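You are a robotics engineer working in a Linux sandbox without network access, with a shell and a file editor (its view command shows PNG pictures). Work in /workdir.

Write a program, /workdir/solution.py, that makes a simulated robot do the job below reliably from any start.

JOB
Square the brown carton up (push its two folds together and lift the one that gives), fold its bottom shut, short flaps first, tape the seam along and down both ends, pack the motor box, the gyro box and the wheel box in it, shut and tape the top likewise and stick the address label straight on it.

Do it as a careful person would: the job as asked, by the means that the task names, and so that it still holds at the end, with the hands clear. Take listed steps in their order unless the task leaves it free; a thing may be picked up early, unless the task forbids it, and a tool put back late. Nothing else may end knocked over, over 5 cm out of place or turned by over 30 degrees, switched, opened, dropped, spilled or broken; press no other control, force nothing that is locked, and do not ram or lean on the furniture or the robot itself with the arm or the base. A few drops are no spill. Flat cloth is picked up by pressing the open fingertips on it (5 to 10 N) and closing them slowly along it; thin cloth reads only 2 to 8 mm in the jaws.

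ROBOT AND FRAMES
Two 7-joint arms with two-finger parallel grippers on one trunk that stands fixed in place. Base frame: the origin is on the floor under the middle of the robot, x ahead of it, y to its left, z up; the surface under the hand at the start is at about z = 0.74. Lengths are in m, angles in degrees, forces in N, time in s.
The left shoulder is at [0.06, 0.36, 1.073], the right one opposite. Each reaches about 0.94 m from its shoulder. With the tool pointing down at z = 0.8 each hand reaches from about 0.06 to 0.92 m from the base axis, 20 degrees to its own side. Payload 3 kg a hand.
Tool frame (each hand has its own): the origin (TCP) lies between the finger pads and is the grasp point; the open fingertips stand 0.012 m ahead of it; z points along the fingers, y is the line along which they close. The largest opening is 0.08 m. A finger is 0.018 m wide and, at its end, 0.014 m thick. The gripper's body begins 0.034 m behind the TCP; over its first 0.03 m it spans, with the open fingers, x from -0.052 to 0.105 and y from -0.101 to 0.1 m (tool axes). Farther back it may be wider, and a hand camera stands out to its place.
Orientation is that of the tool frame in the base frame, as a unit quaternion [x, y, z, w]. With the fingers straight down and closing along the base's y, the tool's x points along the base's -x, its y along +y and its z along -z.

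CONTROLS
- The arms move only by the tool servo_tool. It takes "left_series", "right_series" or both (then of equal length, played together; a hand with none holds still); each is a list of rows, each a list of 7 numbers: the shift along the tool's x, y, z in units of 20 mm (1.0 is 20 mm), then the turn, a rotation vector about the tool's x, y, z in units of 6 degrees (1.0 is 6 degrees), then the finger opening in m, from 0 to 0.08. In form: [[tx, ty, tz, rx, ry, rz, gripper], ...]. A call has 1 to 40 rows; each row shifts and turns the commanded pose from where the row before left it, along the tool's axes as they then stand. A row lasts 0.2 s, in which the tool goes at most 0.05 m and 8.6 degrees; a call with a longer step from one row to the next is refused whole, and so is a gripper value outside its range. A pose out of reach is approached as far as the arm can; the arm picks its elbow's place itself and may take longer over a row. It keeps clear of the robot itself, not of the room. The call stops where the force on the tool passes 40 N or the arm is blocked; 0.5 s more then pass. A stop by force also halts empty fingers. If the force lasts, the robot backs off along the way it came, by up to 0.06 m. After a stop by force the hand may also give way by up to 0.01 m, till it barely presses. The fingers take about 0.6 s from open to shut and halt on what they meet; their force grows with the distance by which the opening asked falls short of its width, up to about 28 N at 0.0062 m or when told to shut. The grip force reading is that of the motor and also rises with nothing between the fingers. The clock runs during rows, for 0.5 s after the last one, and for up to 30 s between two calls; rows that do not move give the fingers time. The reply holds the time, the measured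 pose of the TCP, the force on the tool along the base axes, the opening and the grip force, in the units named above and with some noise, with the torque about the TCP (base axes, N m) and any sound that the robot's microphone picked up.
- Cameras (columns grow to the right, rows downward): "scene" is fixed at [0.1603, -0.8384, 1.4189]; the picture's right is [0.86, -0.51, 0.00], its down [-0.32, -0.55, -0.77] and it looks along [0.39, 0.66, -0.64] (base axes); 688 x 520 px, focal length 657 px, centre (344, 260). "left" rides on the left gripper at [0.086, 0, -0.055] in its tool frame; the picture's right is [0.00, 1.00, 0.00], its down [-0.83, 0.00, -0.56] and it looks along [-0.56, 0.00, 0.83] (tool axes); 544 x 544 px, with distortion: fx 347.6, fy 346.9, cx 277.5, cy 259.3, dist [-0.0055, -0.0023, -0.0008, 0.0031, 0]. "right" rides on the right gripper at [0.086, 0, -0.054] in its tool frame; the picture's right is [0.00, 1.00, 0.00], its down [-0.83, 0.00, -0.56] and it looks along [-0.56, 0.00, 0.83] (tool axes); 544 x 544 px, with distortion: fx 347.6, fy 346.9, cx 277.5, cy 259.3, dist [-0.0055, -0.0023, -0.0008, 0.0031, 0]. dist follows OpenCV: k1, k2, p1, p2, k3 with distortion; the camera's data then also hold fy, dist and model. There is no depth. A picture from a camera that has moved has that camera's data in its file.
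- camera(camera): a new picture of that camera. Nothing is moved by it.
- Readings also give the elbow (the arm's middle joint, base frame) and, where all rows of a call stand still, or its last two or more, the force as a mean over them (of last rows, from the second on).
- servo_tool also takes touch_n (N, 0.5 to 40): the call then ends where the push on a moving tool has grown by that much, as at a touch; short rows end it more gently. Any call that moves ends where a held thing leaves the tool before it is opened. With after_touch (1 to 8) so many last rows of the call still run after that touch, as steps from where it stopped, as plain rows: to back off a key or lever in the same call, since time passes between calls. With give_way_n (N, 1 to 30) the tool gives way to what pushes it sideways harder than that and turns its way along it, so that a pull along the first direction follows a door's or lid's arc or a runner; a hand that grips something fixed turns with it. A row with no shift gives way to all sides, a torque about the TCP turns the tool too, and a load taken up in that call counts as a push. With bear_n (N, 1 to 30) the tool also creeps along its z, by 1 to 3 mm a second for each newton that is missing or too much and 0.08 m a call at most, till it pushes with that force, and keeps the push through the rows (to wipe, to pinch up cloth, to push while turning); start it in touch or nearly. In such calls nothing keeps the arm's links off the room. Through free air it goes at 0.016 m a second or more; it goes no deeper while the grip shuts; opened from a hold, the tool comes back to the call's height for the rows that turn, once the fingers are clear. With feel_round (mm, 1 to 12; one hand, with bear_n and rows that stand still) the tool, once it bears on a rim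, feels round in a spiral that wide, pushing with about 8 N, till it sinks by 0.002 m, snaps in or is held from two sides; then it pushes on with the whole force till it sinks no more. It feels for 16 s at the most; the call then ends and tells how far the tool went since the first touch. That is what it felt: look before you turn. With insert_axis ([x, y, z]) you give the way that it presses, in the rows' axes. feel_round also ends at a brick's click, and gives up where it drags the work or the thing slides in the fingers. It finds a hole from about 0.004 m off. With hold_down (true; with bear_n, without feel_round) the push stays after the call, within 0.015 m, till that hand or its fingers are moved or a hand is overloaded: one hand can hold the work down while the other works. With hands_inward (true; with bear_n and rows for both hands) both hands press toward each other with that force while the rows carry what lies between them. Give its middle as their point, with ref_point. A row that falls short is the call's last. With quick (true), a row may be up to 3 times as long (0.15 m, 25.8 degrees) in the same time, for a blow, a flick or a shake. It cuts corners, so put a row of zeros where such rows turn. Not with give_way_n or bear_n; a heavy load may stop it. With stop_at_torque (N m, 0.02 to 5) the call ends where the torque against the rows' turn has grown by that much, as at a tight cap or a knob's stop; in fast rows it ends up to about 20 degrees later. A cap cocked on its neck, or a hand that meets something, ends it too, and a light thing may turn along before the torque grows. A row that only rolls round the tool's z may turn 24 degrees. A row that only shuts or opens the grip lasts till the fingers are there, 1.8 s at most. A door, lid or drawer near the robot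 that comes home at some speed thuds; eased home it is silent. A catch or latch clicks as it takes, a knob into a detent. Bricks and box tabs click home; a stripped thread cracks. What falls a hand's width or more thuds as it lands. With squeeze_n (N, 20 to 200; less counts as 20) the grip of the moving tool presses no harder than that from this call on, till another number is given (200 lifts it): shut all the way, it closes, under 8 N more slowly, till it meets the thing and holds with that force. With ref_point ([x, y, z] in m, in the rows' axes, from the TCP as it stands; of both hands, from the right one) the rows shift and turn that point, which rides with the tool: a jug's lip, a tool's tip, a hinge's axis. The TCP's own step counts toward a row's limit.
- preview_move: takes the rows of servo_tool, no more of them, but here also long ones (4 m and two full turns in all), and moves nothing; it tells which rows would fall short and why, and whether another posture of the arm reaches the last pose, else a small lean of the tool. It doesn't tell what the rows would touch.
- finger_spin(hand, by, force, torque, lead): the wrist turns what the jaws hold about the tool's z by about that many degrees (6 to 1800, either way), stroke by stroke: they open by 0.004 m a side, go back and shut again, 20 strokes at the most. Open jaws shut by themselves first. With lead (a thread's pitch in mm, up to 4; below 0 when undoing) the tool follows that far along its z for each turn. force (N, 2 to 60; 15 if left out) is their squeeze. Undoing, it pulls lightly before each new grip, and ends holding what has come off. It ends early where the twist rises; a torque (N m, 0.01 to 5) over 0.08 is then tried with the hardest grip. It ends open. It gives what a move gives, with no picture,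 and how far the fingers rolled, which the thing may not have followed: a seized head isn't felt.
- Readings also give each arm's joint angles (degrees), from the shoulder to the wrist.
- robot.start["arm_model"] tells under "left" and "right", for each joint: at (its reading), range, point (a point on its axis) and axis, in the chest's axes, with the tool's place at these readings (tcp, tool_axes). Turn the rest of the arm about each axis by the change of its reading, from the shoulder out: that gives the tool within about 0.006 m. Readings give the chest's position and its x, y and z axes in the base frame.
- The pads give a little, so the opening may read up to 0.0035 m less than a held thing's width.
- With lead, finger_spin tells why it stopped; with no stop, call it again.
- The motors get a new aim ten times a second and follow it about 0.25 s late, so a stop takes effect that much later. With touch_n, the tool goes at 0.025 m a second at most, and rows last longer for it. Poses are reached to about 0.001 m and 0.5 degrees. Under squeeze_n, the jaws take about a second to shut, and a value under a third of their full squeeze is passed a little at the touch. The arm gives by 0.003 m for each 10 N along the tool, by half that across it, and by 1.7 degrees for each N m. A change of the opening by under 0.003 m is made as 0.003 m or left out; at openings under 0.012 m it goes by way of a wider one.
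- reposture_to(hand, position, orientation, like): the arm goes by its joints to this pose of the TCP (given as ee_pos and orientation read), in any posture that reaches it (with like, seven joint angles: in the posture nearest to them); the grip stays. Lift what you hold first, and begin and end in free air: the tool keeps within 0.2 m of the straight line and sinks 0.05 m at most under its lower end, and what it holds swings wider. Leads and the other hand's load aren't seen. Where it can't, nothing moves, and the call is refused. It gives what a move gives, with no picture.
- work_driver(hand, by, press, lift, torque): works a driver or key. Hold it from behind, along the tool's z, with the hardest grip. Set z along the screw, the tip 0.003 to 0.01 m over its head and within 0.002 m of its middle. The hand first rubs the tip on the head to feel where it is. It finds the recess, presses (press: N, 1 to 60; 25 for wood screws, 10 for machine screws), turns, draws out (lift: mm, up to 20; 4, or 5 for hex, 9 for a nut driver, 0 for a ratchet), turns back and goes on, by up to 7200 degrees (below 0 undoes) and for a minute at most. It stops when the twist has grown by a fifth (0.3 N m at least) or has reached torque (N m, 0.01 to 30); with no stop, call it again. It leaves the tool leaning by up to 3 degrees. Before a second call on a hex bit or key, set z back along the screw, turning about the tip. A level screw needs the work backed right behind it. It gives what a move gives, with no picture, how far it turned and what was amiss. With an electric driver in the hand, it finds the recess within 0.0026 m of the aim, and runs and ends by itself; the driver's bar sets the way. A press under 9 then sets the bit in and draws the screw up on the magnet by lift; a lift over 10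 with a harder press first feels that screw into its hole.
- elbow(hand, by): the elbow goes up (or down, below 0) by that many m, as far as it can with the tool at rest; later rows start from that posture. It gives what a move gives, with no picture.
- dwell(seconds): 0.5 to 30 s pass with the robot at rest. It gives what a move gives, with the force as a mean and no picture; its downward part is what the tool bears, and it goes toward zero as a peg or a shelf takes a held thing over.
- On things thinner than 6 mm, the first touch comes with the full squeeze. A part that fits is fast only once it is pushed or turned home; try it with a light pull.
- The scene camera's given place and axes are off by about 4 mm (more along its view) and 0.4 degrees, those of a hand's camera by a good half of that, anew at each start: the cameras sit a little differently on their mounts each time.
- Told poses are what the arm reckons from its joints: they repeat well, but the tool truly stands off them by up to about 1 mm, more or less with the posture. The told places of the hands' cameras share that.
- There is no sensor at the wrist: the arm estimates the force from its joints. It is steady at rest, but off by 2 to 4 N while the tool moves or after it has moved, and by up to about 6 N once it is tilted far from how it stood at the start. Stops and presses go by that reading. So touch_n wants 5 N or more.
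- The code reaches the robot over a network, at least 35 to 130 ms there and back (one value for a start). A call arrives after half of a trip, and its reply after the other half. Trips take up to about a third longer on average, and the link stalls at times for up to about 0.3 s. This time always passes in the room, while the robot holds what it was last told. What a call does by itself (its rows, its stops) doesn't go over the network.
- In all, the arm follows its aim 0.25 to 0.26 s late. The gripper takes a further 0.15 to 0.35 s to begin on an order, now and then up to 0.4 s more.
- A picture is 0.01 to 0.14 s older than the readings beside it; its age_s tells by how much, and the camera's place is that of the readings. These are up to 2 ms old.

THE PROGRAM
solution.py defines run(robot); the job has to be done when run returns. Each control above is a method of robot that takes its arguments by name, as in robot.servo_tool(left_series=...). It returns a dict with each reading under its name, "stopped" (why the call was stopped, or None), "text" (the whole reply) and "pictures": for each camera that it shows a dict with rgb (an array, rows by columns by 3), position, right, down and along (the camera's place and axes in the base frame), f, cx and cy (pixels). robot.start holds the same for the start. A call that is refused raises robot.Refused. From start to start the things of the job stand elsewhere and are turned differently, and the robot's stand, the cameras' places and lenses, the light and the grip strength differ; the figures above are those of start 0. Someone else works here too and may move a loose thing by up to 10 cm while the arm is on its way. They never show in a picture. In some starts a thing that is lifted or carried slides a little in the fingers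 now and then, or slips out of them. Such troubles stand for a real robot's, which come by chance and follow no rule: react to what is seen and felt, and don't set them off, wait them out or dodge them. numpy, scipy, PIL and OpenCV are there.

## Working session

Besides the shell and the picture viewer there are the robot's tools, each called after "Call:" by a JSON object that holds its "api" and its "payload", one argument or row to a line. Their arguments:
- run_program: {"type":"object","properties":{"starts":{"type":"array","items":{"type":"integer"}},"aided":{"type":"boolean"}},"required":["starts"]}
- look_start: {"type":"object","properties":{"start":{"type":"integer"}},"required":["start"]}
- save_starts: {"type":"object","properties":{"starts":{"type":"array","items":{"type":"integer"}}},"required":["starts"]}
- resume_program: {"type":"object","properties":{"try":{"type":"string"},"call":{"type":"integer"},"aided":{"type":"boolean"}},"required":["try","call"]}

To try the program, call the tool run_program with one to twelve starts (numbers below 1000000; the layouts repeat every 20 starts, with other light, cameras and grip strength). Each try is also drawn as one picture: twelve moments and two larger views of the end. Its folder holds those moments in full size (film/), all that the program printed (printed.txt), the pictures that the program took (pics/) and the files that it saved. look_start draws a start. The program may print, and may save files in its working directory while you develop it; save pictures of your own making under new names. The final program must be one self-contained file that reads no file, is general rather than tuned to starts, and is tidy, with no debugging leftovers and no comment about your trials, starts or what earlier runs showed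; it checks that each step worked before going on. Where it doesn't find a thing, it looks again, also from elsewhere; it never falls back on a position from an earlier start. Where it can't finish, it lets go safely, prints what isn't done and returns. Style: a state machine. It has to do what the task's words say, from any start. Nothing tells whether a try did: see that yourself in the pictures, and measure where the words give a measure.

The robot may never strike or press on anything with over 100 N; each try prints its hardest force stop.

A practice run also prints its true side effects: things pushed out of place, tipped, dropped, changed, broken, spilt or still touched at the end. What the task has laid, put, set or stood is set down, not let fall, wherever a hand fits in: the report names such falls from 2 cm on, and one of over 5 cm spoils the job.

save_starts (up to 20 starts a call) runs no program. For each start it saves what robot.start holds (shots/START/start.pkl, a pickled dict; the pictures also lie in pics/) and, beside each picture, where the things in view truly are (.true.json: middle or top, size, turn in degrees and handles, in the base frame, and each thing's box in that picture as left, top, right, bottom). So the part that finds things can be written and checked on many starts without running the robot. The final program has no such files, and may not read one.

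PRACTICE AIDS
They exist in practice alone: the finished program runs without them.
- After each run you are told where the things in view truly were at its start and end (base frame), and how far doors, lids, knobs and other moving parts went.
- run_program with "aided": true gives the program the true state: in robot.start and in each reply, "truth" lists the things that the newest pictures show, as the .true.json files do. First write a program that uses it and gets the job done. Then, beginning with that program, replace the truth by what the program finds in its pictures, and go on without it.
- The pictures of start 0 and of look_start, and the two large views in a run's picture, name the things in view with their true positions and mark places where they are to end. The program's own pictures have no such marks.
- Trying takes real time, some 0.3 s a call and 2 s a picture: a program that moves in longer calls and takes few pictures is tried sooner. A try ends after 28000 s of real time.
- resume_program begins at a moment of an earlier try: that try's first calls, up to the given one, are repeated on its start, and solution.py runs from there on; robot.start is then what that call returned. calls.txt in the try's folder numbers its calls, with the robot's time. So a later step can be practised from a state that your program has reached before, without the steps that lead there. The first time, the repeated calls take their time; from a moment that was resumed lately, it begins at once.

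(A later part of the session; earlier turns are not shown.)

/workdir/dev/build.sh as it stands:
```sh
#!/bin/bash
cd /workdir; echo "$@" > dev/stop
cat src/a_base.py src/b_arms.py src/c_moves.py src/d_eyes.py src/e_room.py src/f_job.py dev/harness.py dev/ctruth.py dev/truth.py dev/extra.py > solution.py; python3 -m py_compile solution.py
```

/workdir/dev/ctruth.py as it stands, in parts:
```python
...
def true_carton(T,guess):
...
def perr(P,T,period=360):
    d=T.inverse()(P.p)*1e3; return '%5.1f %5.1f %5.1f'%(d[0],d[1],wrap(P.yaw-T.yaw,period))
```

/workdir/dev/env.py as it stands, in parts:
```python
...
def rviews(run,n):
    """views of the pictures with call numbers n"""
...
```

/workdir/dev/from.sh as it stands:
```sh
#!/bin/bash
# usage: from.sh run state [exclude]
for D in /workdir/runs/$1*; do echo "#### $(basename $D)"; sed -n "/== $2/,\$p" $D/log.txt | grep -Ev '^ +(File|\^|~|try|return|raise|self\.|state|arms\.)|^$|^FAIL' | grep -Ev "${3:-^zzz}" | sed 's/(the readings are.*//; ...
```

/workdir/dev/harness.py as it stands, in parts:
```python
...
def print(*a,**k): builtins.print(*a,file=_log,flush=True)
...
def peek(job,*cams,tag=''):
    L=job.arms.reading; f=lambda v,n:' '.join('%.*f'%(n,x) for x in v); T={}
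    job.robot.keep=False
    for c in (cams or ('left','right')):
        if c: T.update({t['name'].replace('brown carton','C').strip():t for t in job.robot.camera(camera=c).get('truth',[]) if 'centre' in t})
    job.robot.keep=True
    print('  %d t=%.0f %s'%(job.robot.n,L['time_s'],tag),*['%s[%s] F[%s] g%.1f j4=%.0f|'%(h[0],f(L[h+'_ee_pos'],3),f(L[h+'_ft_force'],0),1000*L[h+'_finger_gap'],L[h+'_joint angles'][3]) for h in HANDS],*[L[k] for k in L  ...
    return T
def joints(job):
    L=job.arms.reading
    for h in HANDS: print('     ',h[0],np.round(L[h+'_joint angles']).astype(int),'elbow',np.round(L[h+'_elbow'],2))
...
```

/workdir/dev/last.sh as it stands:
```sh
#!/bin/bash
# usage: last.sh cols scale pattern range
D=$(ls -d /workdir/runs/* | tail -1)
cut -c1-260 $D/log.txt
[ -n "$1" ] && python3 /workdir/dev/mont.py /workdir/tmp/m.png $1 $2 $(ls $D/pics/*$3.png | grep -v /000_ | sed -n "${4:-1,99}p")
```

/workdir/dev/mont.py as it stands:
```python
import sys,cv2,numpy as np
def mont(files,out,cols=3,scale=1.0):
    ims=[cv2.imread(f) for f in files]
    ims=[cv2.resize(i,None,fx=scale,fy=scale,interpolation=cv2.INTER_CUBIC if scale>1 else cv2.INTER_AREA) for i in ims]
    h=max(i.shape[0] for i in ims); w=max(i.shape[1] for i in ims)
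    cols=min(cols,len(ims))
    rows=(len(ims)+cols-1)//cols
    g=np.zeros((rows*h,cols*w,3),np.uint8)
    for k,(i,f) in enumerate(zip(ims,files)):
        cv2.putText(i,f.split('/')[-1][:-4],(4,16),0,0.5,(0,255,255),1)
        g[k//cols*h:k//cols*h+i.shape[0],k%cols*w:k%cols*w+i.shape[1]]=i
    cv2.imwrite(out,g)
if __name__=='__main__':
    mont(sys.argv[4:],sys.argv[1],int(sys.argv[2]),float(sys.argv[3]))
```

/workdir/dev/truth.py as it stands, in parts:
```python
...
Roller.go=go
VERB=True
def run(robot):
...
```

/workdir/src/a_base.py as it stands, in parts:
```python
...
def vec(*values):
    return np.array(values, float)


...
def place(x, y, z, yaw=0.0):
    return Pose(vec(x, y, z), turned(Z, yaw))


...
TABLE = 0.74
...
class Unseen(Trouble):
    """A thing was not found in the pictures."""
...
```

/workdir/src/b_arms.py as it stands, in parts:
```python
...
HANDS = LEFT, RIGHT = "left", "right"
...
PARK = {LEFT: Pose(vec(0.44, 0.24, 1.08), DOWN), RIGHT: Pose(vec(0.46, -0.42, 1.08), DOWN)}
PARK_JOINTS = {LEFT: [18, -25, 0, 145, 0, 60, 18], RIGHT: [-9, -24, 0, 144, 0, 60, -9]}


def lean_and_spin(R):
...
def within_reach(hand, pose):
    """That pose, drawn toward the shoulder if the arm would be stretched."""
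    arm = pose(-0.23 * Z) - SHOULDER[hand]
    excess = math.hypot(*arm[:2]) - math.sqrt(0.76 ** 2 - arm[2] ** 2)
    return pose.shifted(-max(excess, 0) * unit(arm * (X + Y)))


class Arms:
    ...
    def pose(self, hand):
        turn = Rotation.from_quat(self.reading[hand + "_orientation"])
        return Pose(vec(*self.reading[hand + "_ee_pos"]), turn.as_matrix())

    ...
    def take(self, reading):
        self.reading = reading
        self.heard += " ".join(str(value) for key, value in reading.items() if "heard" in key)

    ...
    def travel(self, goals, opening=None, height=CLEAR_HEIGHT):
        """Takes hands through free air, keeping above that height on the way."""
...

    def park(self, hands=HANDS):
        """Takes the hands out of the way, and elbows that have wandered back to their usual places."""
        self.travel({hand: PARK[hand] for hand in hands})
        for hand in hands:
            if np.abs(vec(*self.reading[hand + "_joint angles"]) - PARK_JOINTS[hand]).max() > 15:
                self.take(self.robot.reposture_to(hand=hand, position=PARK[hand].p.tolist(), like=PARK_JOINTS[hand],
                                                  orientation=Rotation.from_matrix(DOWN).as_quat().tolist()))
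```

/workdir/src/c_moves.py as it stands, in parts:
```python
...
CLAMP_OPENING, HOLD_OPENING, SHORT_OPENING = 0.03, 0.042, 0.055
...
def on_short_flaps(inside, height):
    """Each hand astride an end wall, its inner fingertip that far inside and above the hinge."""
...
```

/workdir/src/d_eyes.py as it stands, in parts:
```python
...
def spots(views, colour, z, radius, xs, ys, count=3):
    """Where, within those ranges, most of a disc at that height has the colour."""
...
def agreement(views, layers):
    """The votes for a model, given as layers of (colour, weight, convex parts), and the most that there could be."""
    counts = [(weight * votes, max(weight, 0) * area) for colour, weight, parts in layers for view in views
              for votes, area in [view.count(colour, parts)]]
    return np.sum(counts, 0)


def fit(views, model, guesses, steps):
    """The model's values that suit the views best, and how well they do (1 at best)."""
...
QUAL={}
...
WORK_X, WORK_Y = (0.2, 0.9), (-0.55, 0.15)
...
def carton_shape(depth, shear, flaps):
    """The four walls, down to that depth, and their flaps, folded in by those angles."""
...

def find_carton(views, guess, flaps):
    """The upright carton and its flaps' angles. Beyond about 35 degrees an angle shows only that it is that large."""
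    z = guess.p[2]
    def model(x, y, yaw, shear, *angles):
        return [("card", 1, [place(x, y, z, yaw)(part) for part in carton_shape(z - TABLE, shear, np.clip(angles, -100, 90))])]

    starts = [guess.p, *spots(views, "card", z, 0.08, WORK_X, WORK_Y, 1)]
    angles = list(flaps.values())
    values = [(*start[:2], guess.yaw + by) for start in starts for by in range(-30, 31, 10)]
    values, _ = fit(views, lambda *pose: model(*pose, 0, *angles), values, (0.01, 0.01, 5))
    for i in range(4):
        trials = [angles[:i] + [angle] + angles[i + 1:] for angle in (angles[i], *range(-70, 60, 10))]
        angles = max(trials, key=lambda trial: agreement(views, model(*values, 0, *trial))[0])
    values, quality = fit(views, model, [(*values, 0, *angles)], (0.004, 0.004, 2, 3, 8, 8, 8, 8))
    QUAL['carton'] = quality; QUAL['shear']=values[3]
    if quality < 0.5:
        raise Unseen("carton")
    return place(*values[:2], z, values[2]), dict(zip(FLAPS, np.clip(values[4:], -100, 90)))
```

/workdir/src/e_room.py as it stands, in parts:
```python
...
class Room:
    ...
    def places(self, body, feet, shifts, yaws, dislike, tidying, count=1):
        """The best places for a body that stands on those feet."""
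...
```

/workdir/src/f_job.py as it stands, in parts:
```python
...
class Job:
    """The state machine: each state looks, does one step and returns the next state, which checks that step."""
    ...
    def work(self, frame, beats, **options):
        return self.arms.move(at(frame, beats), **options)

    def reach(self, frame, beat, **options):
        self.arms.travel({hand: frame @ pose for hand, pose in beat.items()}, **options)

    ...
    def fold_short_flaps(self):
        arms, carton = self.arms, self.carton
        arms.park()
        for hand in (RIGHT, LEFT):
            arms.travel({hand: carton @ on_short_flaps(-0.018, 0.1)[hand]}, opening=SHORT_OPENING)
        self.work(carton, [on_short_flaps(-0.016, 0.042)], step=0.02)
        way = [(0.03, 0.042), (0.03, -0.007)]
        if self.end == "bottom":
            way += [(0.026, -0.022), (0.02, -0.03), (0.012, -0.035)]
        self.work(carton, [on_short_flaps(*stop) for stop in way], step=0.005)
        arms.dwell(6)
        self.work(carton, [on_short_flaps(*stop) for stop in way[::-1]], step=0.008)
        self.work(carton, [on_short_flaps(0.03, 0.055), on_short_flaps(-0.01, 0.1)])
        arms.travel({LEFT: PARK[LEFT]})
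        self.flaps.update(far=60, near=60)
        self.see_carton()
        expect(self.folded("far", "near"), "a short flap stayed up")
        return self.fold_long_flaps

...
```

View /workdir/tmp/m.png

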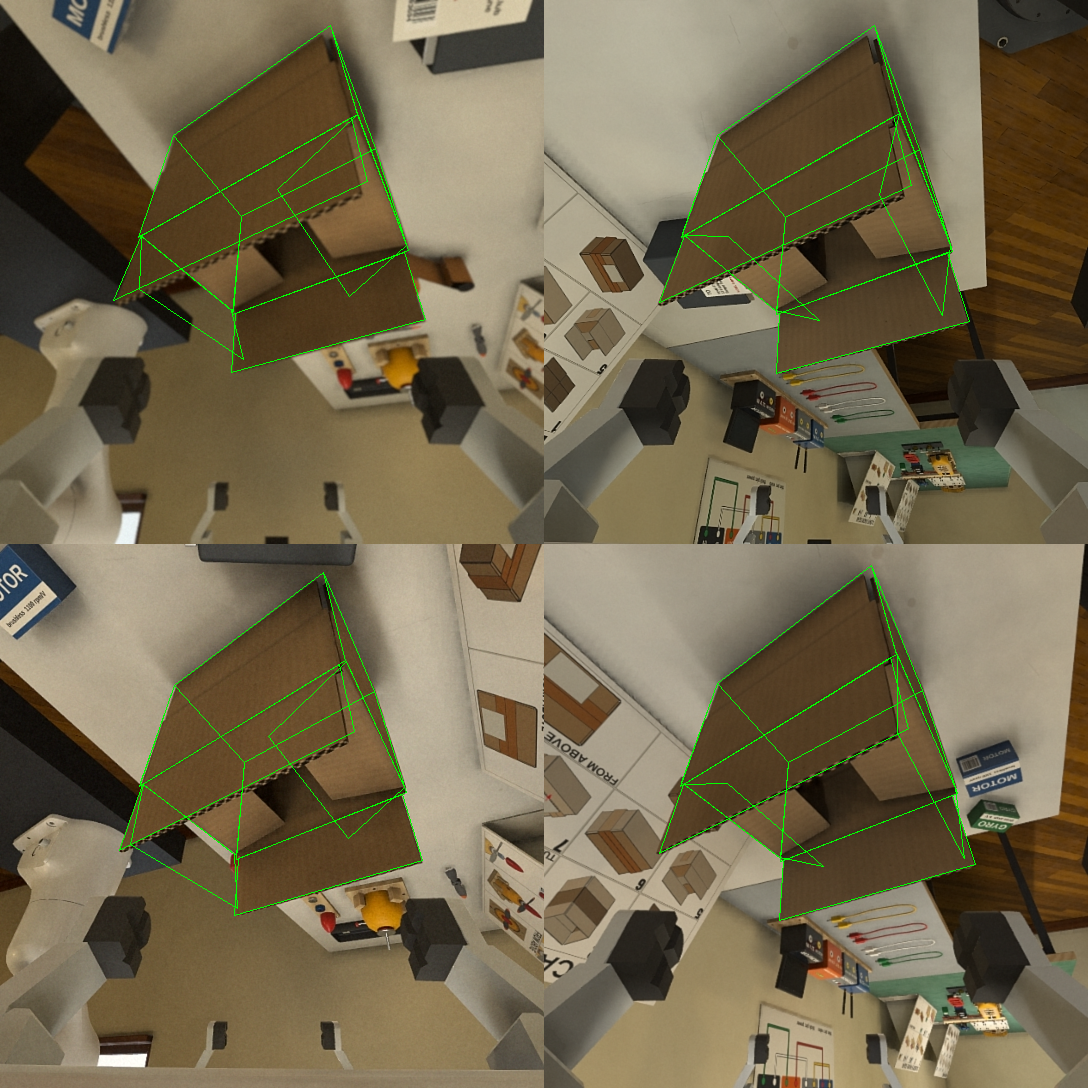

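```bash
cd /workdir; python3 - <<'E'
p='src/d_eyes.py'; s=open(p).read()
a=s.index('def find_carton')
s=s[:a]+'''def find_carton(views, guess, flaps):
    """The upright carton and its flaps' angles. An angle that hardly shows in the outline stays as expected."""
    z, angles = guess.p[2], dict(flaps)

    def model(x, y, yaw, shear=0, **changed):
        parts = carton_shape(z - TABLE, shear, {**angles, **changed}.values())
        return [("card", 1, [place(x, y, z, yaw)(part) for part in parts])]

    def merit(flap, angle):
        return agreement(views, model(*values, **{flap: angle}))[0] - 2500 * min((angle - flaps[flap]) ** 2 / 1600, 1)

    starts = [guess.p, *spots(views, "card", z, 0.08, WORK_X, WORK_Y, 1)]
    guesses = [(*start[:2], guess.yaw + by, 0) for start in starts for by in range(-90, 90, 10)]
    values, _ = fit(views, model, guesses, (0.01, 0.01, 5, 3))
    for steps in (range(-160, 161, 10), range(-8, 9, 2)):
        for flap, angle in angles.items():
            angles[flap] = max((angle + by for by in steps if -90 <= angle + by <= 90), key=lambda trial: merit(flap, trial))
        values, quality = fit(views, model, [values], (0.004, 0.004, 2, 3))
    QUAL['carton'] = quality; QUAL['shear']=values[3]
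    if quality < 0.7:
        raise Unseen("carton")
    return place(*values[:2], z, values[2]), angles
'''
open(p,'w').write(s)
E
cat > tmp/f4.py <<'E'
exec(open('/workdir/dev/env.py').read())
import time
for run,n,exp in (('056_start20',80,0),('056_start29',81,0),('056_start22',81,0),('056_start22',95,1),('056_start23',98,0),('056_start23',113,1),('056_start24',103,1),('056_start29',106,1),('056_start29',117,2)):
    V=rviews(run,(n-1,n)); g=V[0].carton; T={**V[0].T,**V[1].T}
    for e in (exp,2-exp if exp!=1 else 0):
        fl=dict(far=60*(e>0),near=60*(e>0),left=50*(e>1),right=50*(e>1)); t=time.time()
        try: P,F=find_carton(V,g,fl)
        except Unseen: print('unseen',QUAL); continue
        print(run,n,exp,e,F,perr(P,true_carton(T,P)[0]),np.round([QUAL['carton'],QUAL['shear'],time.time()-t],2))
E
OMP_NUM_THREADS=1 python3 tmp/f4.py
cat > dev/extra.py <<'E'
def fold_short_flaps(self):
    arms, carton = self.arms, self.carton
    arms.park()
    arms.travel({RIGHT: carton @ on_short_flaps(-0.018, 0.1)[RIGHT]}, opening=SHORT_OPENING)
    joints(self)
    for by in (-0.03,-0.03):
        arms.take(self.robot.elbow(hand=RIGHT,by=by)); print(arms.reading['text'][:200]); joints(self)
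    arms.travel({LEFT: carton @ on_short_flaps(-0.018, 0.1)[LEFT]}, opening=SHORT_OPENING); joints(self)
    self.work(carton, [on_short_flaps(-0.016, 0.042)], step=0.02); joints(self)
    way = [(0.03, 0.042), (0.03, -0.007),(0.026, -0.022), (0.02, -0.03), (0.012, -0.035)]
    self.work(carton, [on_short_flaps(*stop) for stop in way], step=0.005); joints(self); peek(self,'scene')
Job.fold_short_flaps=fold_short_flaps
E
dev/build.sh
```

```text
056_start20 80 0 0 {'far': 0, 'near': 0, 'left': 30, 'right': 0}  -1.2  -3.7   1.3 [ 0.9  -1.03  1.34]
056_start20 80 0 2 {'far': 0, 'near': 2, 'left': 50, 'right': 0}  -1.5  -3.5   1.2 [ 0.9  -0.67  1.3 ]
056_start29 81 0 0 {'far': 0, 'near': 0, 'left': 0, 'right': 0}   2.0  -3.4   0.0 [0.82 0.2  0.91]
056_start29 81 0 2 {'far': 0, 'near': 0, 'left': 0, 'right': 0}   2.1  -3.4   0.0 [0.82 0.21 1.31]
056_start22 81 0 0 {'far': 0, 'near': 0, 'left': -2, 'right': 0}   1.1   1.2   1.0 [0.95 5.69 1.38]
056_start22 81 0 2 {'far': 0, 'near': 0, 'left': -4, 'right': 0}   1.1   1.1   1.4 [0.95 6.3  1.37]
056_start22 95 1 1 {'far': 60, 'near': 60, 'left': -2, 'right': 0}   0.5   0.7   0.8 [0.97 5.25 1.36]
056_start22 95 1 0 {'far': 82, 'near': 12, 'left': -2, 'right': -2}   1.1   1.7   0.2 [0.94 4.32 0.99]
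056_start23 98 0 0 {'far': 0, 'near': 0, 'left': 0, 'right': 0}   0.7   1.1   0.4 [0.95 8.25 1.37]
056_start23 98 0 2 {'far': 2, 'near': 0, 'left': 0, 'right': 0}   0.5   1.2   0.3 [0.95 7.67 1.42]
056_start23 113 1 1 {'far': 60, 'near': 60, 'left': 0, 'right': 0}   0.7   1.3   0.4 [0.97 4.63 1.46]
056_start23 113 1 0 {'far': 88, 'near': 6, 'left': 0, 'right': 0}   0.6   1.7   0.0 [0.93 4.44 1.25]
056_start24 103 1 1 {'far': 60, 'near': 60, 'left': 0, 'right': 0}  -0.9  -0.8   0.2 [0.97 4.29 0.9 ]
056_start24 103 1 0 {'far': 80, 'near': 10, 'left': -2, 'right': -2}  -0.7  -0.7   0.5 [0.94 4.13 1.49]
056_start29 106 1 1 {'far': 60, 'near': 60, 'left': 0, 'right': 0}   2.5   1.4   0.6 [0.96 4.33 1.61]
056_start29 106 1 0 {'far': 82, 'near': 86, 'left': 0, 'right': 0}   2.6   1.3   0.7 [0.96 4.41 1.52]
056_start29 117 2 2 {'far': 62, 'near': 70, 'left': 54, 'right': 50}   2.3   1.6   0.0 [0.93 4.77 0.86]
056_start29 117 2 0 {'far': 24, 'near': 16, 'left': 90, 'right': 54}   2.5   1.2  -0.3 [0.82 4.9  1.31]
```

Call:
{"api": "resume_program", "payload": {
  "try": "056_start20",
  "call": 92
}}

```text
start 20: the program ran to its end; ended at 228 s after 9 calls; force stops 0; side effects: parcel left bottom is still touched; parcel right bottom is still touched; picture: runs/057_start20/film.png
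truly, at the start (base frame, m): brown carton middle [0.479, -0.247, 0.742], turned -110.0 degrees; motor box middle [0.318, -0.075, 0.758], turned 129.0 degrees; brown carton inside top [0.443, -0.234, 0.811], turned -110.0 degrees; gyro box middle [0.344, 0.023, 0.753], turned 149.0 degrees; wheel box middle [0.497, -0.043, 0.755], turned 80.0 degrees; address label middle [0.575, -0.051, 0.815], turned -88.0 degrees; label feeder middle [0.613, -0.049, 0.777], turned -88.0 degrees; brown carton back wall middle [0.433, -0.374, 0.75], turned to 178.0 degrees (shut 90.0, open 0.0); brown carton back top flap middle [0.507, -0.401, 0.75], turned to 0.0 degrees (shut 90.0, open 0.0); brown carton right wall middle [0.423, -0.4, 0.744], turned to 2.0 degrees (shut 90.0, open 0.0); brown carton right top flap middle [0.494, -0.426, 0.744], turned to -0.0 degrees (shut 90.0, open 0.0); red tape gun middle [0.544, -0.534, 0.769], turned -4.0 degrees; brown carton back bottom flap middle [0.358, -0.347, 0.75], turned to 0.0 degrees (shut 90.0, open 0.0); brown carton right bottom flap middle [0.352, -0.374, 0.744], turned to -0.0 degrees (shut 90.0, open 0.0); brown carton left bottom flap middle [0.418, -0.195, 0.748], turned to 0.0 degrees (shut 90.0, open 0.0); brown carton left wall middle [0.488, -0.221, 0.748], turned to 2.0 degrees (shut 90.0, open 0.0)
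truly, at the end (base frame, m): brown carton middle [0.49, -0.169, 0.853], turned -169.0 degrees; motor box middle [0.318, -0.074, 0.758], turned 129.0 degrees; gyro box middle [0.344, 0.023, 0.753], turned 149.0 degrees; wheel box middle [0.479, 0.025, 0.755], turned 94.0 degrees; address label middle [0.575, -0.051, 0.815], turned -88.0 degrees; brown carton left wall middle [0.595, -0.22, 0.853], turned to 86.4 degrees (shut 90.0, open 0.0); brown carton right wall middle [0.404, -0.257, 0.853], turned to 86.4 degrees (shut 90.0, open 0.0); brown carton left bottom flap middle [0.58, -0.222, 0.863], turned to 153.8 degrees (shut 90.0, open 0.0); brown carton right bottom flap middle [0.417, -0.255, 0.862], turned to 157.8 degrees (shut 90.0, open 0.0); brown carton left top flap middle [0.595, -0.22, 0.778], turned to 0.0 degrees (shut 90.0, open 0.0); brown carton right top flap middle [0.404, -0.256, 0.778], turned to -0.0 degrees (shut 90.0, open 0.0); brown carton back wall middle [0.509, -0.307, 0.853], turned to 93.6 degrees (shut 90.0, open 0.0); brown carton front bottom flap middle [0.49, -0.169, 0.932], turned to -1.4 degrees (shut 90.0, open 0.0); brown carton back bottom flap middle [0.509, -0.308, 0.932], turned to -1.3 degrees (shut 90.0, open 0.0); brown carton front top flap middle [0.49, -0.169, 0.774], turned to -0.5 degrees (shut 90.0, open 0.0); brown carton back top flap middle [0.509, -0.306, 0.774], turned to 1.1 degrees (shut 90.0, open 0.0)
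truly, parts that move: brown carton back wall turns from 90 (shut) to 0 (open) degrees: 178 at the start, 49.1 to 178 on the way, 93.6 at the end; brown carton back top flap turns from 90 (shut) to 0 (open) degrees: 0 at the start, 0 to 1.5 on the way, 1.1 at the end; brown carton right wall turns from 90 (shut) to 0 (open) degrees: 2 at the start, 2 to 130.9 on the way, 86.4 at the end; brown carton right top flap turns from 90 (shut) to 0 (open) degrees: -0 at the start, -0 to -0 on the way, -0 at the end; brown carton back bottom flap turns from 90 (shut) to 0 (open) degrees: 0 at the start, -1.6 to 0 on the way, -1.3 at the end; brown carton right bottom flap turns from 90 (shut) to 0 (open) degrees: -0 at the start, -0 to 157.8 on the way, 157.8 at the end; brown carton left bottom flap turns from 90 (shut) to 0 (open) degrees: 0 at the start, 0 to 153.8 on the way, 153.8 at the end; brown carton left wall turns from 90 (shut) to 0 (open) degrees: 2 at the start, 2 to 130.9 on the way, 86.4 at the end
```

```bash
cd /workdir; dev/last.sh
```

```text
resumed /workdir/runs/056_start20/ck_092_fold_short_flaps.pkl
      l [ 18 -27  -1 144   0  62  18] elbow [-0.    0.38  1.39]
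      r [  4  24   7  96  14  80 -97] elbow [ 0.26 -0.34  1.33]
time_s: 214.6
left_ee_pos: [0.4399, 0.2398, 1.0802]
left_orientation: [-0.002, 1.0, -0.001, 0.0]
left_ft_force: [-0.4, -1.3, 1.5]
left_ft_torque: [0.2, -0.07, 0.11]
left_finger_gap: 0.0801
left_finger
      l [ 18 -27  -1 144   0  62  18] elbow [-0.    0.38  1.39]
      r [-33  35  53  96  -8  79 -81] elbow [ 0.28 -0.43  1.3 ]
time_s: 215.8
left_ee_pos: [0.44, 0.2396, 1.0802]
left_orientation: [-0.002, 1.0, -0.001, 0.0]
left_ft_force: [-0.5, -2.1, -0.6]
left_ft_torque: [0.22, -0.08, 0.11]
left_finger_gap: 0.0801
left_finger
      l [ 18 -27  -1 144   0  62  18] elbow [-0.    0.38  1.39]
      r [-43  46  69  95 -22  82 -72] elbow [ 0.29 -0.47  1.27]
      l [ 48  24  20 105 -38  37  16] elbow [0.17 0.19 1.33]
      r [-43  46  69  95 -22  82 -72] elbow [ 0.29 -0.47  1.27]
      l [ 50  29  17 105 -43  32  21] elbow [0.18 0.17 1.31]
      r [-41  49  65  99 -24  76 -73] elbow [ 0.3  -0.48  1.25]
      l [ 52  37  11 103 -49  25  24] elbow [0.2  0.15 1.28]
      r [-42  52  61 107 -28  67 -72] elbow [ 0.31 -0.49  1.24]
  101 t=228  l[0.391 -0.265 0.865] F[2 0 4] g55.5 j4=103| r[0.605 -0.211 0.863] F[-3 1 1] g55.2 j4=107| 
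end 101 227.8
```

```bash
cd /workdir; : > dev/extra.py; python3 - <<'E'
p='src/b_arms.py'; s=open(p).read()
a=s.index('    def park(self')
s=s[:a]+'''    def reposture(self, hand, pose, joints):
        """Takes a hand to that pose, with the arm's joints about at those angles."""
        self.take(self.robot.reposture_to(hand=hand, position=pose.p.tolist(), like=joints,
                                          orientation=Rotation.from_matrix(pose.R).as_quat().tolist()))
        self.aim[hand] = pose

    def park(self, hands=HANDS):
        """Takes the hands out of the way, and elbows that have wandered back to their usual places."""
        self.travel({hand: PARK[hand] for hand in hands})
        for hand in hands:
            if np.abs(vec(*self.reading[hand + "_joint angles"]) - PARK_JOINTS[hand]).max() > 15:
                self.reposture(hand, PARK[hand], PARK_JOINTS[hand])
'''
s=s.replace('''RIGHT: [-9, -24, 0, 144, 0, 60, -9]}
''','''RIGHT: [-9, -24, 0, 144, 0, 60, -9]}
ELBOW_OUT = [-38, 36, 58, 96, -15, 80, -78]  # of the right arm, so that the left hand can work beside its forearm
''')
open(p,'w').write(s)
p='src/f_job.py'; s=open(p).read()
s=s.replace('''        for hand in (RIGHT, LEFT):
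            arms.travel({hand: carton @ on_short_flaps(-0.018, 0.1)[hand]}, opening=SHORT_OPENING)
''','''        arms.reposture(RIGHT, (carton @ on_short_flaps(-0.018, 0.2)[RIGHT]), ELBOW_OUT)
        joints(self)
        self.reach(carton, on_short_flaps(-0.018, 0.1), opening=SHORT_OPENING)
''')
s=s.replace("way += [(0.026, -0.022), (0.02, -0.03), (0.012, -0.035)]","way.append((0.024, -0.025))")
open(p,'w').write(s)
E
sed -i 's/^VERB=True/VERB=False/' dev/truth.py; dev/build.sh
```

```text
(no output)
```

Call:
{"api": "run_program", "payload": {
  "starts": [20,22,24,29],
  "aided": true
}}

```text
start 20: the program ran to its end; ended at 258 s after 114 calls; force stops 1, the hardest at 45 N; side effects: parcel back bottom is still touched; parcel front bottom is still touched; picture: runs/058_start20/film.png
truly, at the start (base frame, m): brown carton middle [0.479, -0.247, 0.742], turned -110.0 degrees; motor box middle [0.318, -0.075, 0.758], turned 129.0 degrees; brown carton inside top [0.443, -0.234, 0.811], turned -110.0 degrees; gyro box middle [0.344, 0.023, 0.753], turned 149.0 degrees; wheel box middle [0.497, -0.043, 0.755], turned 80.0 degrees; address label middle [0.575, -0.051, 0.815], turned -88.0 degrees; label feeder middle [0.613, -0.049, 0.777], turned -88.0 degrees; brown carton back wall middle [0.433, -0.374, 0.75], turned to 178.0 degrees (shut 90.0, open 0.0); brown carton back top flap middle [0.507, -0.401, 0.75], turned to 0.0 degrees (shut 90.0, open 0.0); brown carton right wall middle [0.423, -0.4, 0.744], turned to 2.0 degrees (shut 90.0, open 0.0); brown carton right top flap middle [0.494, -0.426, 0.744], turned to -0.0 degrees (shut 90.0, open 0.0); red tape gun middle [0.544, -0.534, 0.769], turned -4.0 degrees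; brown carton back bottom flap middle [0.358, -0.347, 0.75], turned to 0.0 degrees (shut 90.0, open 0.0); brown carton right bottom flap middle [0.352, -0.374, 0.744], turned to -0.0 degrees (shut 90.0, open 0.0); brown carton left bottom flap middle [0.418, -0.195, 0.748], turned to 0.0 degrees (shut 90.0, open 0.0); brown carton left wall middle [0.488, -0.221, 0.748], turned to 2.0 degrees (shut 90.0, open 0.0)
truly, at the end (base frame, m): brown carton middle [0.483, -0.17, 0.853], turned -168.0 degrees; motor box middle [0.318, -0.073, 0.758], turned 129.0 degrees; gyro box middle [0.344, 0.023, 0.753], turned 149.0 degrees; wheel box middle [0.479, 0.025, 0.755], turned 93.0 degrees; brown carton front bottom flap middle [0.485, -0.18, 0.931], turned to 17.2 degrees (shut 90.0, open 0.0); brown carton back bottom flap middle [0.509, -0.299, 0.931], turned to 11.7 degrees (shut 90.0, open 0.0); brown carton right bottom flap middle [0.435, -0.251, 0.901], turned to 77.9 degrees (shut 90.0, open 0.0); brown carton back wall middle [0.51, -0.306, 0.853], turned to 90.7 degrees (shut 90.0, open 0.0); brown carton right wall middle [0.402, -0.258, 0.853], turned to 89.3 degrees (shut 90.0, open 0.0); brown carton left wall middle [0.591, -0.218, 0.853], turned to 89.3 degrees (shut 90.0, open 0.0); brown carton front top flap middle [0.483, -0.17, 0.774], turned to 0.1 degrees (shut 90.0, open 0.0); brown carton back top flap middle [0.51, -0.305, 0.774], turned to 1.2 degrees (shut 90.0, open 0.0); brown carton right top flap middle [0.402, -0.258, 0.778], turned to -0.0 degrees (shut 90.0, open 0.0); brown carton left top flap middle [0.591, -0.218, 0.778], turned to -0.0 degrees (shut 90.0, open 0.0); label feeder middle [0.613, -0.049, 0.777], turned -88.0 degrees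; red tape gun middle [0.544, -0.534, 0.769], turned -4.0 degrees
truly, parts that move: brown carton back wall turns from 90 (shut) to 0 (open) degrees: 178 at the start, 49.1 to 178 on the way, 90.7 at the end; brown carton back top flap turns from 90 (shut) to 0 (open) degrees: 0 at the start, 0 to 1.2 on the way, 1.2 at the end; brown carton right wall turns from 90 (shut) to 0 (open) degrees: 2 at the start, 2 to 130.9 on the way, 89.3 at the end; brown carton right top flap turns from 90 (shut) to 0 (open) degrees: -0 at the start, -0 to -0 on the way, -0 at the end; brown carton back bottom flap turns from 90 (shut) to 0 (open) degrees: 0 at the start, -1.6 to 11.7 on the way, 11.7 at the end; brown carton right bottom flap turns from 90 (shut) to 0 (open) degrees: -0 at the start, -0 to 130.6 on the way, 77.9 at the end; brown carton left bottom flap turns from 90 (shut) to 0 (open) degrees: 0 at the start, 0 to 137.1 on the way, 81.5 at the end; brown carton left wall turns from 90 (shut) to 0 (open) degrees: 2 at the start, 2 to 130.9 on the way, 89.3 at the end

start 22: the program ran to its end; ended at 234 s after 104 calls; force stops 1, the hardest at 52 N; side effects: parcel back bottom is still touched; parcel front bottom is still touched; picture: runs/058_start22/film.png
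truly, at the start (base frame, m): brown carton middle [0.539, -0.096, 0.742], turned -80.0 degrees; motor box middle [0.446, 0.088, 0.758], turned 33.0 degrees; brown carton inside top [0.501, -0.103, 0.811], turned -80.0 degrees; gyro box middle [0.455, 0.21, 0.753], turned 88.0 degrees; wheel box middle [0.644, 0.141, 0.755], turned 132.0 degrees; address label middle [0.699, 0.009, 0.815], turned -102.0 degrees; brown carton back wall middle [0.563, -0.229, 0.75], turned to 178.0 degrees (shut 90.0, open 0.0); label feeder middle [0.736, 0.001, 0.777], turned -102.0 degrees; brown carton back bottom flap middle [0.486, -0.243, 0.75], turned to 0.0 degrees (shut 90.0, open 0.0); brown carton right bottom flap middle [0.494, -0.27, 0.744], turned to -0.0 degrees (shut 90.0, open 0.0); brown carton back top flap middle [0.641, -0.214, 0.75], turned to 0.0 degrees (shut 90.0, open 0.0); red tape gun middle [0.566, -0.394, 0.769], turned 18.0 degrees; brown carton front bottom flap middle [0.461, -0.11, 0.742], turned to 0.0 degrees (shut 90.0, open 0.0); brown carton left wall middle [0.534, -0.069, 0.748], turned to 2.0 degrees (shut 90.0, open 0.0); brown carton left bottom flap middle [0.46, -0.083, 0.748], turned to 0.0 degrees (shut 90.0, open 0.0); brown carton front top flap middle [0.617, -0.082, 0.742], turned to 0.0 degrees (shut 90.0, open 0.0)
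truly, at the end (base frame, m): brown carton middle [0.507, -0.037, 0.853], turned -164.0 degrees; motor box middle [0.446, 0.088, 0.758], turned 33.0 degrees; brown carton inside top [0.526, -0.103, 0.892], turned -164.0 degrees; gyro box middle [0.455, 0.21, 0.753], turned 88.0 degrees; wheel box middle [0.644, 0.141, 0.755], turned 132.0 degrees; address label middle [0.699, 0.009, 0.815], turned -102.0 degrees; brown carton front bottom flap middle [0.51, -0.047, 0.93], turned to 18.3 degrees (shut 90.0, open 0.0); brown carton back bottom flap middle [0.542, -0.16, 0.93], turned to 18.0 degrees (shut 90.0, open 0.0); brown carton left bottom flap middle [0.586, -0.086, 0.9], turned to 80.2 degrees (shut 90.0, open 0.0); brown carton right bottom flap middle [0.465, -0.121, 0.9], turned to 79.9 degrees (shut 90.0, open 0.0); brown carton back wall middle [0.545, -0.17, 0.853], turned to 90.1 degrees (shut 90.0, open 0.0); brown carton left wall middle [0.619, -0.077, 0.853], turned to 89.9 degrees (shut 90.0, open 0.0); brown carton right wall middle [0.433, -0.13, 0.853], turned to 89.9 degrees (shut 90.0, open 0.0); brown carton front top flap middle [0.507, -0.036, 0.774], turned to -1.1 degrees (shut 90.0, open 0.0); brown carton back top flap middle [0.544, -0.169, 0.774], turned to 1.4 degrees (shut 90.0, open 0.0); brown carton left top flap middle [0.619, -0.077, 0.778], turned to 0.0 degrees (shut 90.0, open 0.0)
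truly, parts that move: brown carton back wall turns from 90 (shut) to 0 (open) degrees: 178 at the start, 47.7 to 178 on the way, 90.1 at the end; brown carton back bottom flap turns from 90 (shut) to 0 (open) degrees: 0 at the start, -1.6 to 18 on the way, 18 at the end; brown carton right bottom flap turns from 90 (shut) to 0 (open) degrees: -0 at the start, -0 to 133.6 on the way, 79.9 at the end; brown carton back top flap turns from 90 (shut) to 0 (open) degrees: 0 at the start, 0 to 1.6 on the way, 1.4 at the end; brown carton front bottom flap turns from 90 (shut) to 0 (open) degrees: 0 at the start, -1 to 18.3 on the way, 18.3 at the end; brown carton left wall turns from 90 (shut) to 0 (open) degrees: 2 at the start, 2 to 132.3 on the way, 89.9 at the end; brown carton left bottom flap turns from 90 (shut) to 0 (open) degrees: 0 at the start, 0 to 135.4 on the way, 80.2 at the end; brown carton front top flap turns from 90 (shut) to 0 (open) degrees: 0 at the start, -1.3 to 0.7 on the way, -1.1 at the end

start 24: the program ran to its end; ended at 257 s after 112 calls; force stops 1, the hardest at 46 N; side effects: parcel back bottom is still touched; parcel front bottom is still touched; picture: runs/058_start24/film.png
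truly, at the start (base frame, m): brown carton middle [0.567, -0.225, 0.742], turned 3.0 degrees; motor box middle [0.533, 0.113, 0.758], turned 100.0 degrees; brown carton inside top [0.569, -0.263, 0.811], turned 3.0 degrees; gyro box middle [0.774, 0.15, 0.753], turned 80.0 degrees; wheel box middle [0.549, -0.043, 0.755], turned -82.0 degrees; address label middle [0.743, 0.023, 0.815], turned -113.0 degrees; brown carton left bottom flap middle [0.543, -0.301, 0.748], turned to 0.0 degrees (shut 90.0, open 0.0); brown carton front bottom flap middle [0.571, -0.304, 0.742], turned to 0.0 degrees (shut 90.0, open 0.0); brown carton left wall middle [0.539, -0.226, 0.748], turned to 2.0 degrees (shut 90.0, open 0.0); red tape gun middle [0.668, -0.449, 0.769], turned 16.0 degrees; brown carton back bottom flap middle [0.706, -0.297, 0.75], turned to 0.0 degrees (shut 90.0, open 0.0); brown carton back wall middle [0.702, -0.218, 0.75], turned to 178.0 degrees (shut 90.0, open 0.0); brown carton right bottom flap middle [0.733, -0.291, 0.744], turned to -0.0 degrees (shut 90.0, open 0.0); label feeder middle [0.778, 0.008, 0.777], turned -113.0 degrees; brown carton left top flap middle [0.535, -0.151, 0.748], turned to 0.0 degrees (shut 90.0, open 0.0); brown carton front top flap middle [0.563, -0.146, 0.742], turned to 0.0 degrees (shut 90.0, open 0.0)
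truly, at the end (base frame, m): brown carton middle [0.536, -0.106, 0.853], turned -171.0 degrees; address label middle [0.743, 0.023, 0.815], turned -113.0 degrees; brown carton front bottom flap middle [0.538, -0.117, 0.93], turned to 19.2 degrees (shut 90.0, open 0.0); brown carton back bottom flap middle [0.556, -0.232, 0.93], turned to 19.2 degrees (shut 90.0, open 0.0); brown carton right bottom flap middle [0.485, -0.184, 0.899], turned to 80.5 degrees (shut 90.0, open 0.0); brown carton back wall middle [0.557, -0.243, 0.853], turned to 90.1 degrees (shut 90.0, open 0.0); brown carton right wall middle [0.451, -0.189, 0.853], turned to 89.9 degrees (shut 90.0, open 0.0); brown carton left wall middle [0.642, -0.16, 0.853], turned to 89.9 degrees (shut 90.0, open 0.0); brown carton front top flap middle [0.536, -0.106, 0.774], turned to -0.1 degrees (shut 90.0, open 0.0); brown carton back top flap middle [0.557, -0.242, 0.774], turned to 1.6 degrees (shut 90.0, open 0.0); brown carton right top flap middle [0.451, -0.189, 0.778], turned to 0.0 degrees (shut 90.0, open 0.0); brown carton left top flap middle [0.642, -0.16, 0.778], turned to -0.0 degrees (shut 90.0, open 0.0); red tape gun middle [0.668, -0.449, 0.769], turned 16.0 degrees; label feeder middle [0.778, 0.008, 0.777], turned -113.0 degrees; carton leaflet middle [0.975, -0.216, 0.873], turned -89.0 degrees
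truly, parts that move: brown carton left bottom flap turns from 90 (shut) to 0 (open) degrees: 0 at the start, 0 to 134.4 on the way, 80.5 at the end; brown carton front bottom flap turns from 90 (shut) to 0 (open) degrees: 0 at the start, -1.3 to 19.2 on the way, 19.2 at the end; brown carton left wall turns from 90 (shut) to 0 (open) degrees: 2 at the start, 2 to 133.5 on the way, 89.9 at the end; brown carton back bottom flap turns from 90 (shut) to 0 (open) degrees: 0 at the start, -1.7 to 19.2 on the way, 19.2 at the end; brown carton back wall turns from 90 (shut) to 0 (open) degrees: 178 at the start, 46.5 to 178 on the way, 90.1 at the end; brown carton right bottom flap turns from 90 (shut) to 0 (open) degrees: -0 at the start, -0 to 134.8 on the way, 80.5 at the end; brown carton left top flap turns from 90 (shut) to 0 (open) degrees: 0 at the start, 0 to 0 on the way, -0 at the end; brown carton front top flap turns from 90 (shut) to 0 (open) degrees: 0 at the start, -0.1 to 0.9 on the way, -0.1 at the end

start 29: the program ran to its end; ended at 264 s after 116 calls; force stops 1, the hardest at 46 N; side effects: parcel back bottom is still touched; parcel front bottom is still touched; picture: runs/058_start29/film.png
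truly, at the start (base frame, m): brown carton middle [0.391, -0.061, 0.742], turned -82.0 degrees; motor box middle [0.33, 0.179, 0.758], turned -30.0 degrees; brown carton inside top [0.353, -0.067, 0.811], turned -82.0 degrees; gyro box middle [0.378, 0.26, 0.753], turned 171.0 degrees; wheel box middle [0.455, 0.127, 0.755], turned 27.0 degrees; address label middle [0.579, 0.188, 0.815], turned -115.0 degrees; brown carton back top flap middle [0.487, -0.185, 0.75], turned to 0.0 degrees (shut 90.0, open 0.0); carton leaflet middle [0.809, -0.067, 0.873], turned -90.0 degrees; brown carton front top flap middle [0.469, -0.051, 0.742], turned to 0.0 degrees (shut 90.0, open 0.0); brown carton left top flap middle [0.462, -0.024, 0.748], turned to 0.0 degrees (shut 90.0, open 0.0); red tape gun middle [0.54, -0.335, 0.769], turned 1.0 degrees; brown carton back wall middle [0.409, -0.195, 0.75], turned to 178.0 degrees (shut 90.0, open 0.0); label feeder middle [0.613, 0.172, 0.777], turned -115.0 degrees; brown carton left wall middle [0.387, -0.034, 0.748], turned to 2.0 degrees (shut 90.0, open 0.0); brown carton back bottom flap middle [0.33, -0.206, 0.75], turned to 0.0 degrees (shut 90.0, open 0.0); brown carton front bottom flap middle [0.312, -0.072, 0.742], turned to 0.0 degrees (shut 90.0, open 0.0)
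truly, at the end (base frame, m): brown carton middle [0.504, 0.017, 0.853], turned -162.0 degrees; motor box middle [0.33, 0.179, 0.758], turned -30.0 degrees; gyro box middle [0.378, 0.26, 0.753], turned 171.0 degrees; wheel box middle [0.444, 0.172, 0.755], turned -13.0 degrees; address label middle [0.579, 0.188, 0.815], turned -115.0 degrees; brown carton front bottom flap middle [0.507, 0.007, 0.931], turned to 17.0 degrees (shut 90.0, open 0.0); brown carton back bottom flap middle [0.542, -0.11, 0.931], turned to 10.8 degrees (shut 90.0, open 0.0); brown carton right bottom flap middle [0.463, -0.069, 0.901], turned to 77.7 degrees (shut 90.0, open 0.0); brown carton back wall middle [0.544, -0.116, 0.853], turned to 90.8 degrees (shut 90.0, open 0.0); brown carton left wall middle [0.616, -0.02, 0.853], turned to 89.2 degrees (shut 90.0, open 0.0); brown carton right wall middle [0.431, -0.079, 0.853], turned to 89.2 degrees (shut 90.0, open 0.0); brown carton front top flap middle [0.504, 0.016, 0.774], turned to 0.6 degrees (shut 90.0, open 0.0); brown carton back top flap middle [0.543, -0.115, 0.774], turned to 1.3 degrees (shut 90.0, open 0.0); brown carton right top flap middle [0.431, -0.079, 0.778], turned to 0.0 degrees (shut 90.0, open 0.0); brown carton left top flap middle [0.616, -0.021, 0.778], turned to -0.0 degrees (shut 90.0, open 0.0); label feeder middle [0.613, 0.172, 0.777], turned -115.0 degrees
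truly, parts that move: brown carton back top flap turns from 90 (shut) to 0 (open) degrees: 0 at the start, 0 to 1.3 on the way, 1.3 at the end; brown carton front top flap turns from 90 (shut) to 0 (open) degrees: 0 at the start, -0.2 to 0.6 on the way, 0.6 at the end; brown carton left top flap turns from 90 (shut) to 0 (open) degrees: 0 at the start, 0 to 0 on the way, -0 at the end; brown carton back wall turns from 90 (shut) to 0 (open) degrees: 178 at the start, 48.9 to 178 on the way, 90.8 at the end; brown carton left wall turns from 90 (shut) to 0 (open) degrees: 2 at the start, 2 to 131.1 on the way, 89.2 at the end; brown carton back bottom flap turns from 90 (shut) to 0 (open) degrees: 0 at the start, -1.6 to 10.8 on the way, 10.8 at the end; brown carton front bottom flap turns from 90 (shut) to 0 (open) degrees: 0 at the start, -1.3 to 17.2 on the way, 17 at the end; brown carton left bottom flap turns from 90 (shut) to 0 (open) degrees: 0 at the start, 0 to 139.7 on the way, 83 at the end
```

```bash
cd /workdir; dev/from.sh 058 fold_short 'SOUND.*rip'
```

```text
#### 058_start20
== fold_short_flaps call 92 t=203
      l [ 18 -27   0 144   0  62  18] elbow [-0.    0.38  1.39]
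      r [-37  32  60  87  -8  92 -79] elbow [ 0.27 -0.42  1.32]
   105 carton at 0.496 -0.237 12 err   2.7   1.1   0.8 flaps 60 60 0 0 (81 77 -1 -1) sh 87.1 q0.96
== fold_long_flaps call 106 t=243
   STOP 111 stopped in row 11 (left hand): the force on the tool passed its limit at 45 N 
<run_path>.Trouble: a move was stopped: stopped in row 11 (left hand): the force on the tool passed its limit at 45 N
  114 t=258  l[0.464 -0.174 0.954] F[-2 5 3] g60.0 j4=114| r[0.533 -0.305 0.955] F[-1 -4 -2] g59.4 j4=137|  bbf=11.7 fbf=17.2 lbf=81.5 lw=89.3 rbf=77.9 | C [0.483, -0.17,
      l [ 43  22  10 114  13  26 -37] elbow [0.19 0.22 1.34]
      r [  12    0  -11  137   28   50 -120] elbow [ 0.14 -0.36  1.39]
end 114 257.8
#### 058_start22
== fold_short_flaps call 82 t=179
      l [ 18 -27  -1 144   0  62  18] elbow [-0.    0.38  1.39]
      r [ -8  44  49  63 -10  98 -71] elbow [ 0.33 -0.33  1.26]
   95 carton at 0.524 -0.099 15 err   0.6   1.2   0.3 flaps 60 60 -2 0 (80 79 -1 -1) sh 87.1 q0.96
== fold_long_flaps call 96 t=218
   STOP 101 stopped in row 13 (left hand): the force on the tool passed its limit at 52 N 
<run_path>.Trouble: a move was stopped: stopped in row 13 (left hand): the force on the tool passed its limit at 52 N
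  104 t=234  l[0.490 -0.043 0.953] F[-1 6 2] g59.3 j4=130| r[0.566 -0.163 0.953] F[2 -7 3] g60.2 j4=127|  bbf=18 fbf=18.3 lbf=80.2 lw=89.9 rbf=79.9 | C [0.507, -0.037, 0.
      l [ 40  10   3 130  27  24 -55] elbow [0.16 0.27 1.37]
      r [  15    9    2  127   29   48 -109] elbow [ 0.18 -0.32  1.37]
end 104 233.5
#### 058_start24
== fold_short_flaps call 90 t=202
      l [ 17 -27   0 144   0  62  17] elbow [-0.    0.38  1.39]
      r [ -8  36  33  67   2  96 -78] elbow [ 0.31 -0.35  1.29]
   103 carton at 0.544 -0.171 9 err  -0.9  -0.5   0.5 flaps 60 60 0 -2 (80 80 -1 -1) sh 87.1 q0.97
== fold_long_flaps call 104 t=242
   STOP 109 stopped in row 14 (left hand): the force on the tool passed its limit at 46 N 
<run_path>.Trouble: a move was stopped: stopped in row 14 (left hand): the force on the tool passed its limit at 46 N
  112 t=256  l[0.517 -0.110 0.952] F[-1 5 4] g60.0 j4=115| r[0.578 -0.237 0.954] F[5 -7 1] g59.7 j4=129|  bbf=19.2 fbf=19.2 lbf=80.5 lw=89.9 rbf=80.5 | C [0.536, -0.106, 
      l [ 36  20   9 115  21  29 -54] elbow [0.2  0.24 1.34]
      r [  11    7   -3  129   30   48 -112] elbow [ 0.18 -0.34  1.38]
end 112 256.3
#### 058_start29
== fold_short_flaps call 95 t=211
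      l [ 18 -27  -1 144   0  62  18] elbow [-0.    0.38  1.39]
      r [  8  48  37  49  -5 102 -72] elbow [ 0.33 -0.27  1.23]
   107 carton at 0.524 -0.047 17 err   3.6   1.3   0.2 flaps 60 60 0 2 (83 77 -1 -1) sh 87.1 q0.96
== fold_long_flaps call 108 t=249
   STOP 113 stopped in row 11 (left hand): the force on the tool passed its limit at 46 N 
<run_path>.Trouble: a move was stopped: stopped in row 11 (left hand): the force on the tool passed its limit at 46 N
  116 t=264  l[0.487 0.011 0.953] F[-0 6 0] g60.0 j4=137| r[0.568 -0.114 0.955] F[1 -4 -1] g59.6 j4=123|  bbf=10.8 fbf=17 lbf=83 lw=89.2 rbf=77.7 | C [0.504, 0.017, 0.853
      l [ 42   5  -3 137  32  23 -60] elbow [0.14 0.29 1.38]
      r [  16   11    6  123   28   47 -106] elbow [ 0.2  -0.31  1.37]
end 116 263.6
```

```bash
cd /workdir; python3 - <<'E'
p='src/f_job.py'; s=open(p).read()
s=s.replace('''(carton @ on_short_flaps(-0.018, 0.2)[RIGHT]), ELBOW_OUT)
        joints(self)
''','''within_reach(RIGHT, carton @ on_short_flaps(-0.018, 0.19)[RIGHT]), ELBOW_OUT)
''')
s=s.replace("way.append((0.024, -0.025))","way += [(0.026, -0.022), (0.02, -0.03), (0.014, -0.034)]")
open(p,'w').write(s)
E
dev/build.sh
```

```text
(no output)
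```

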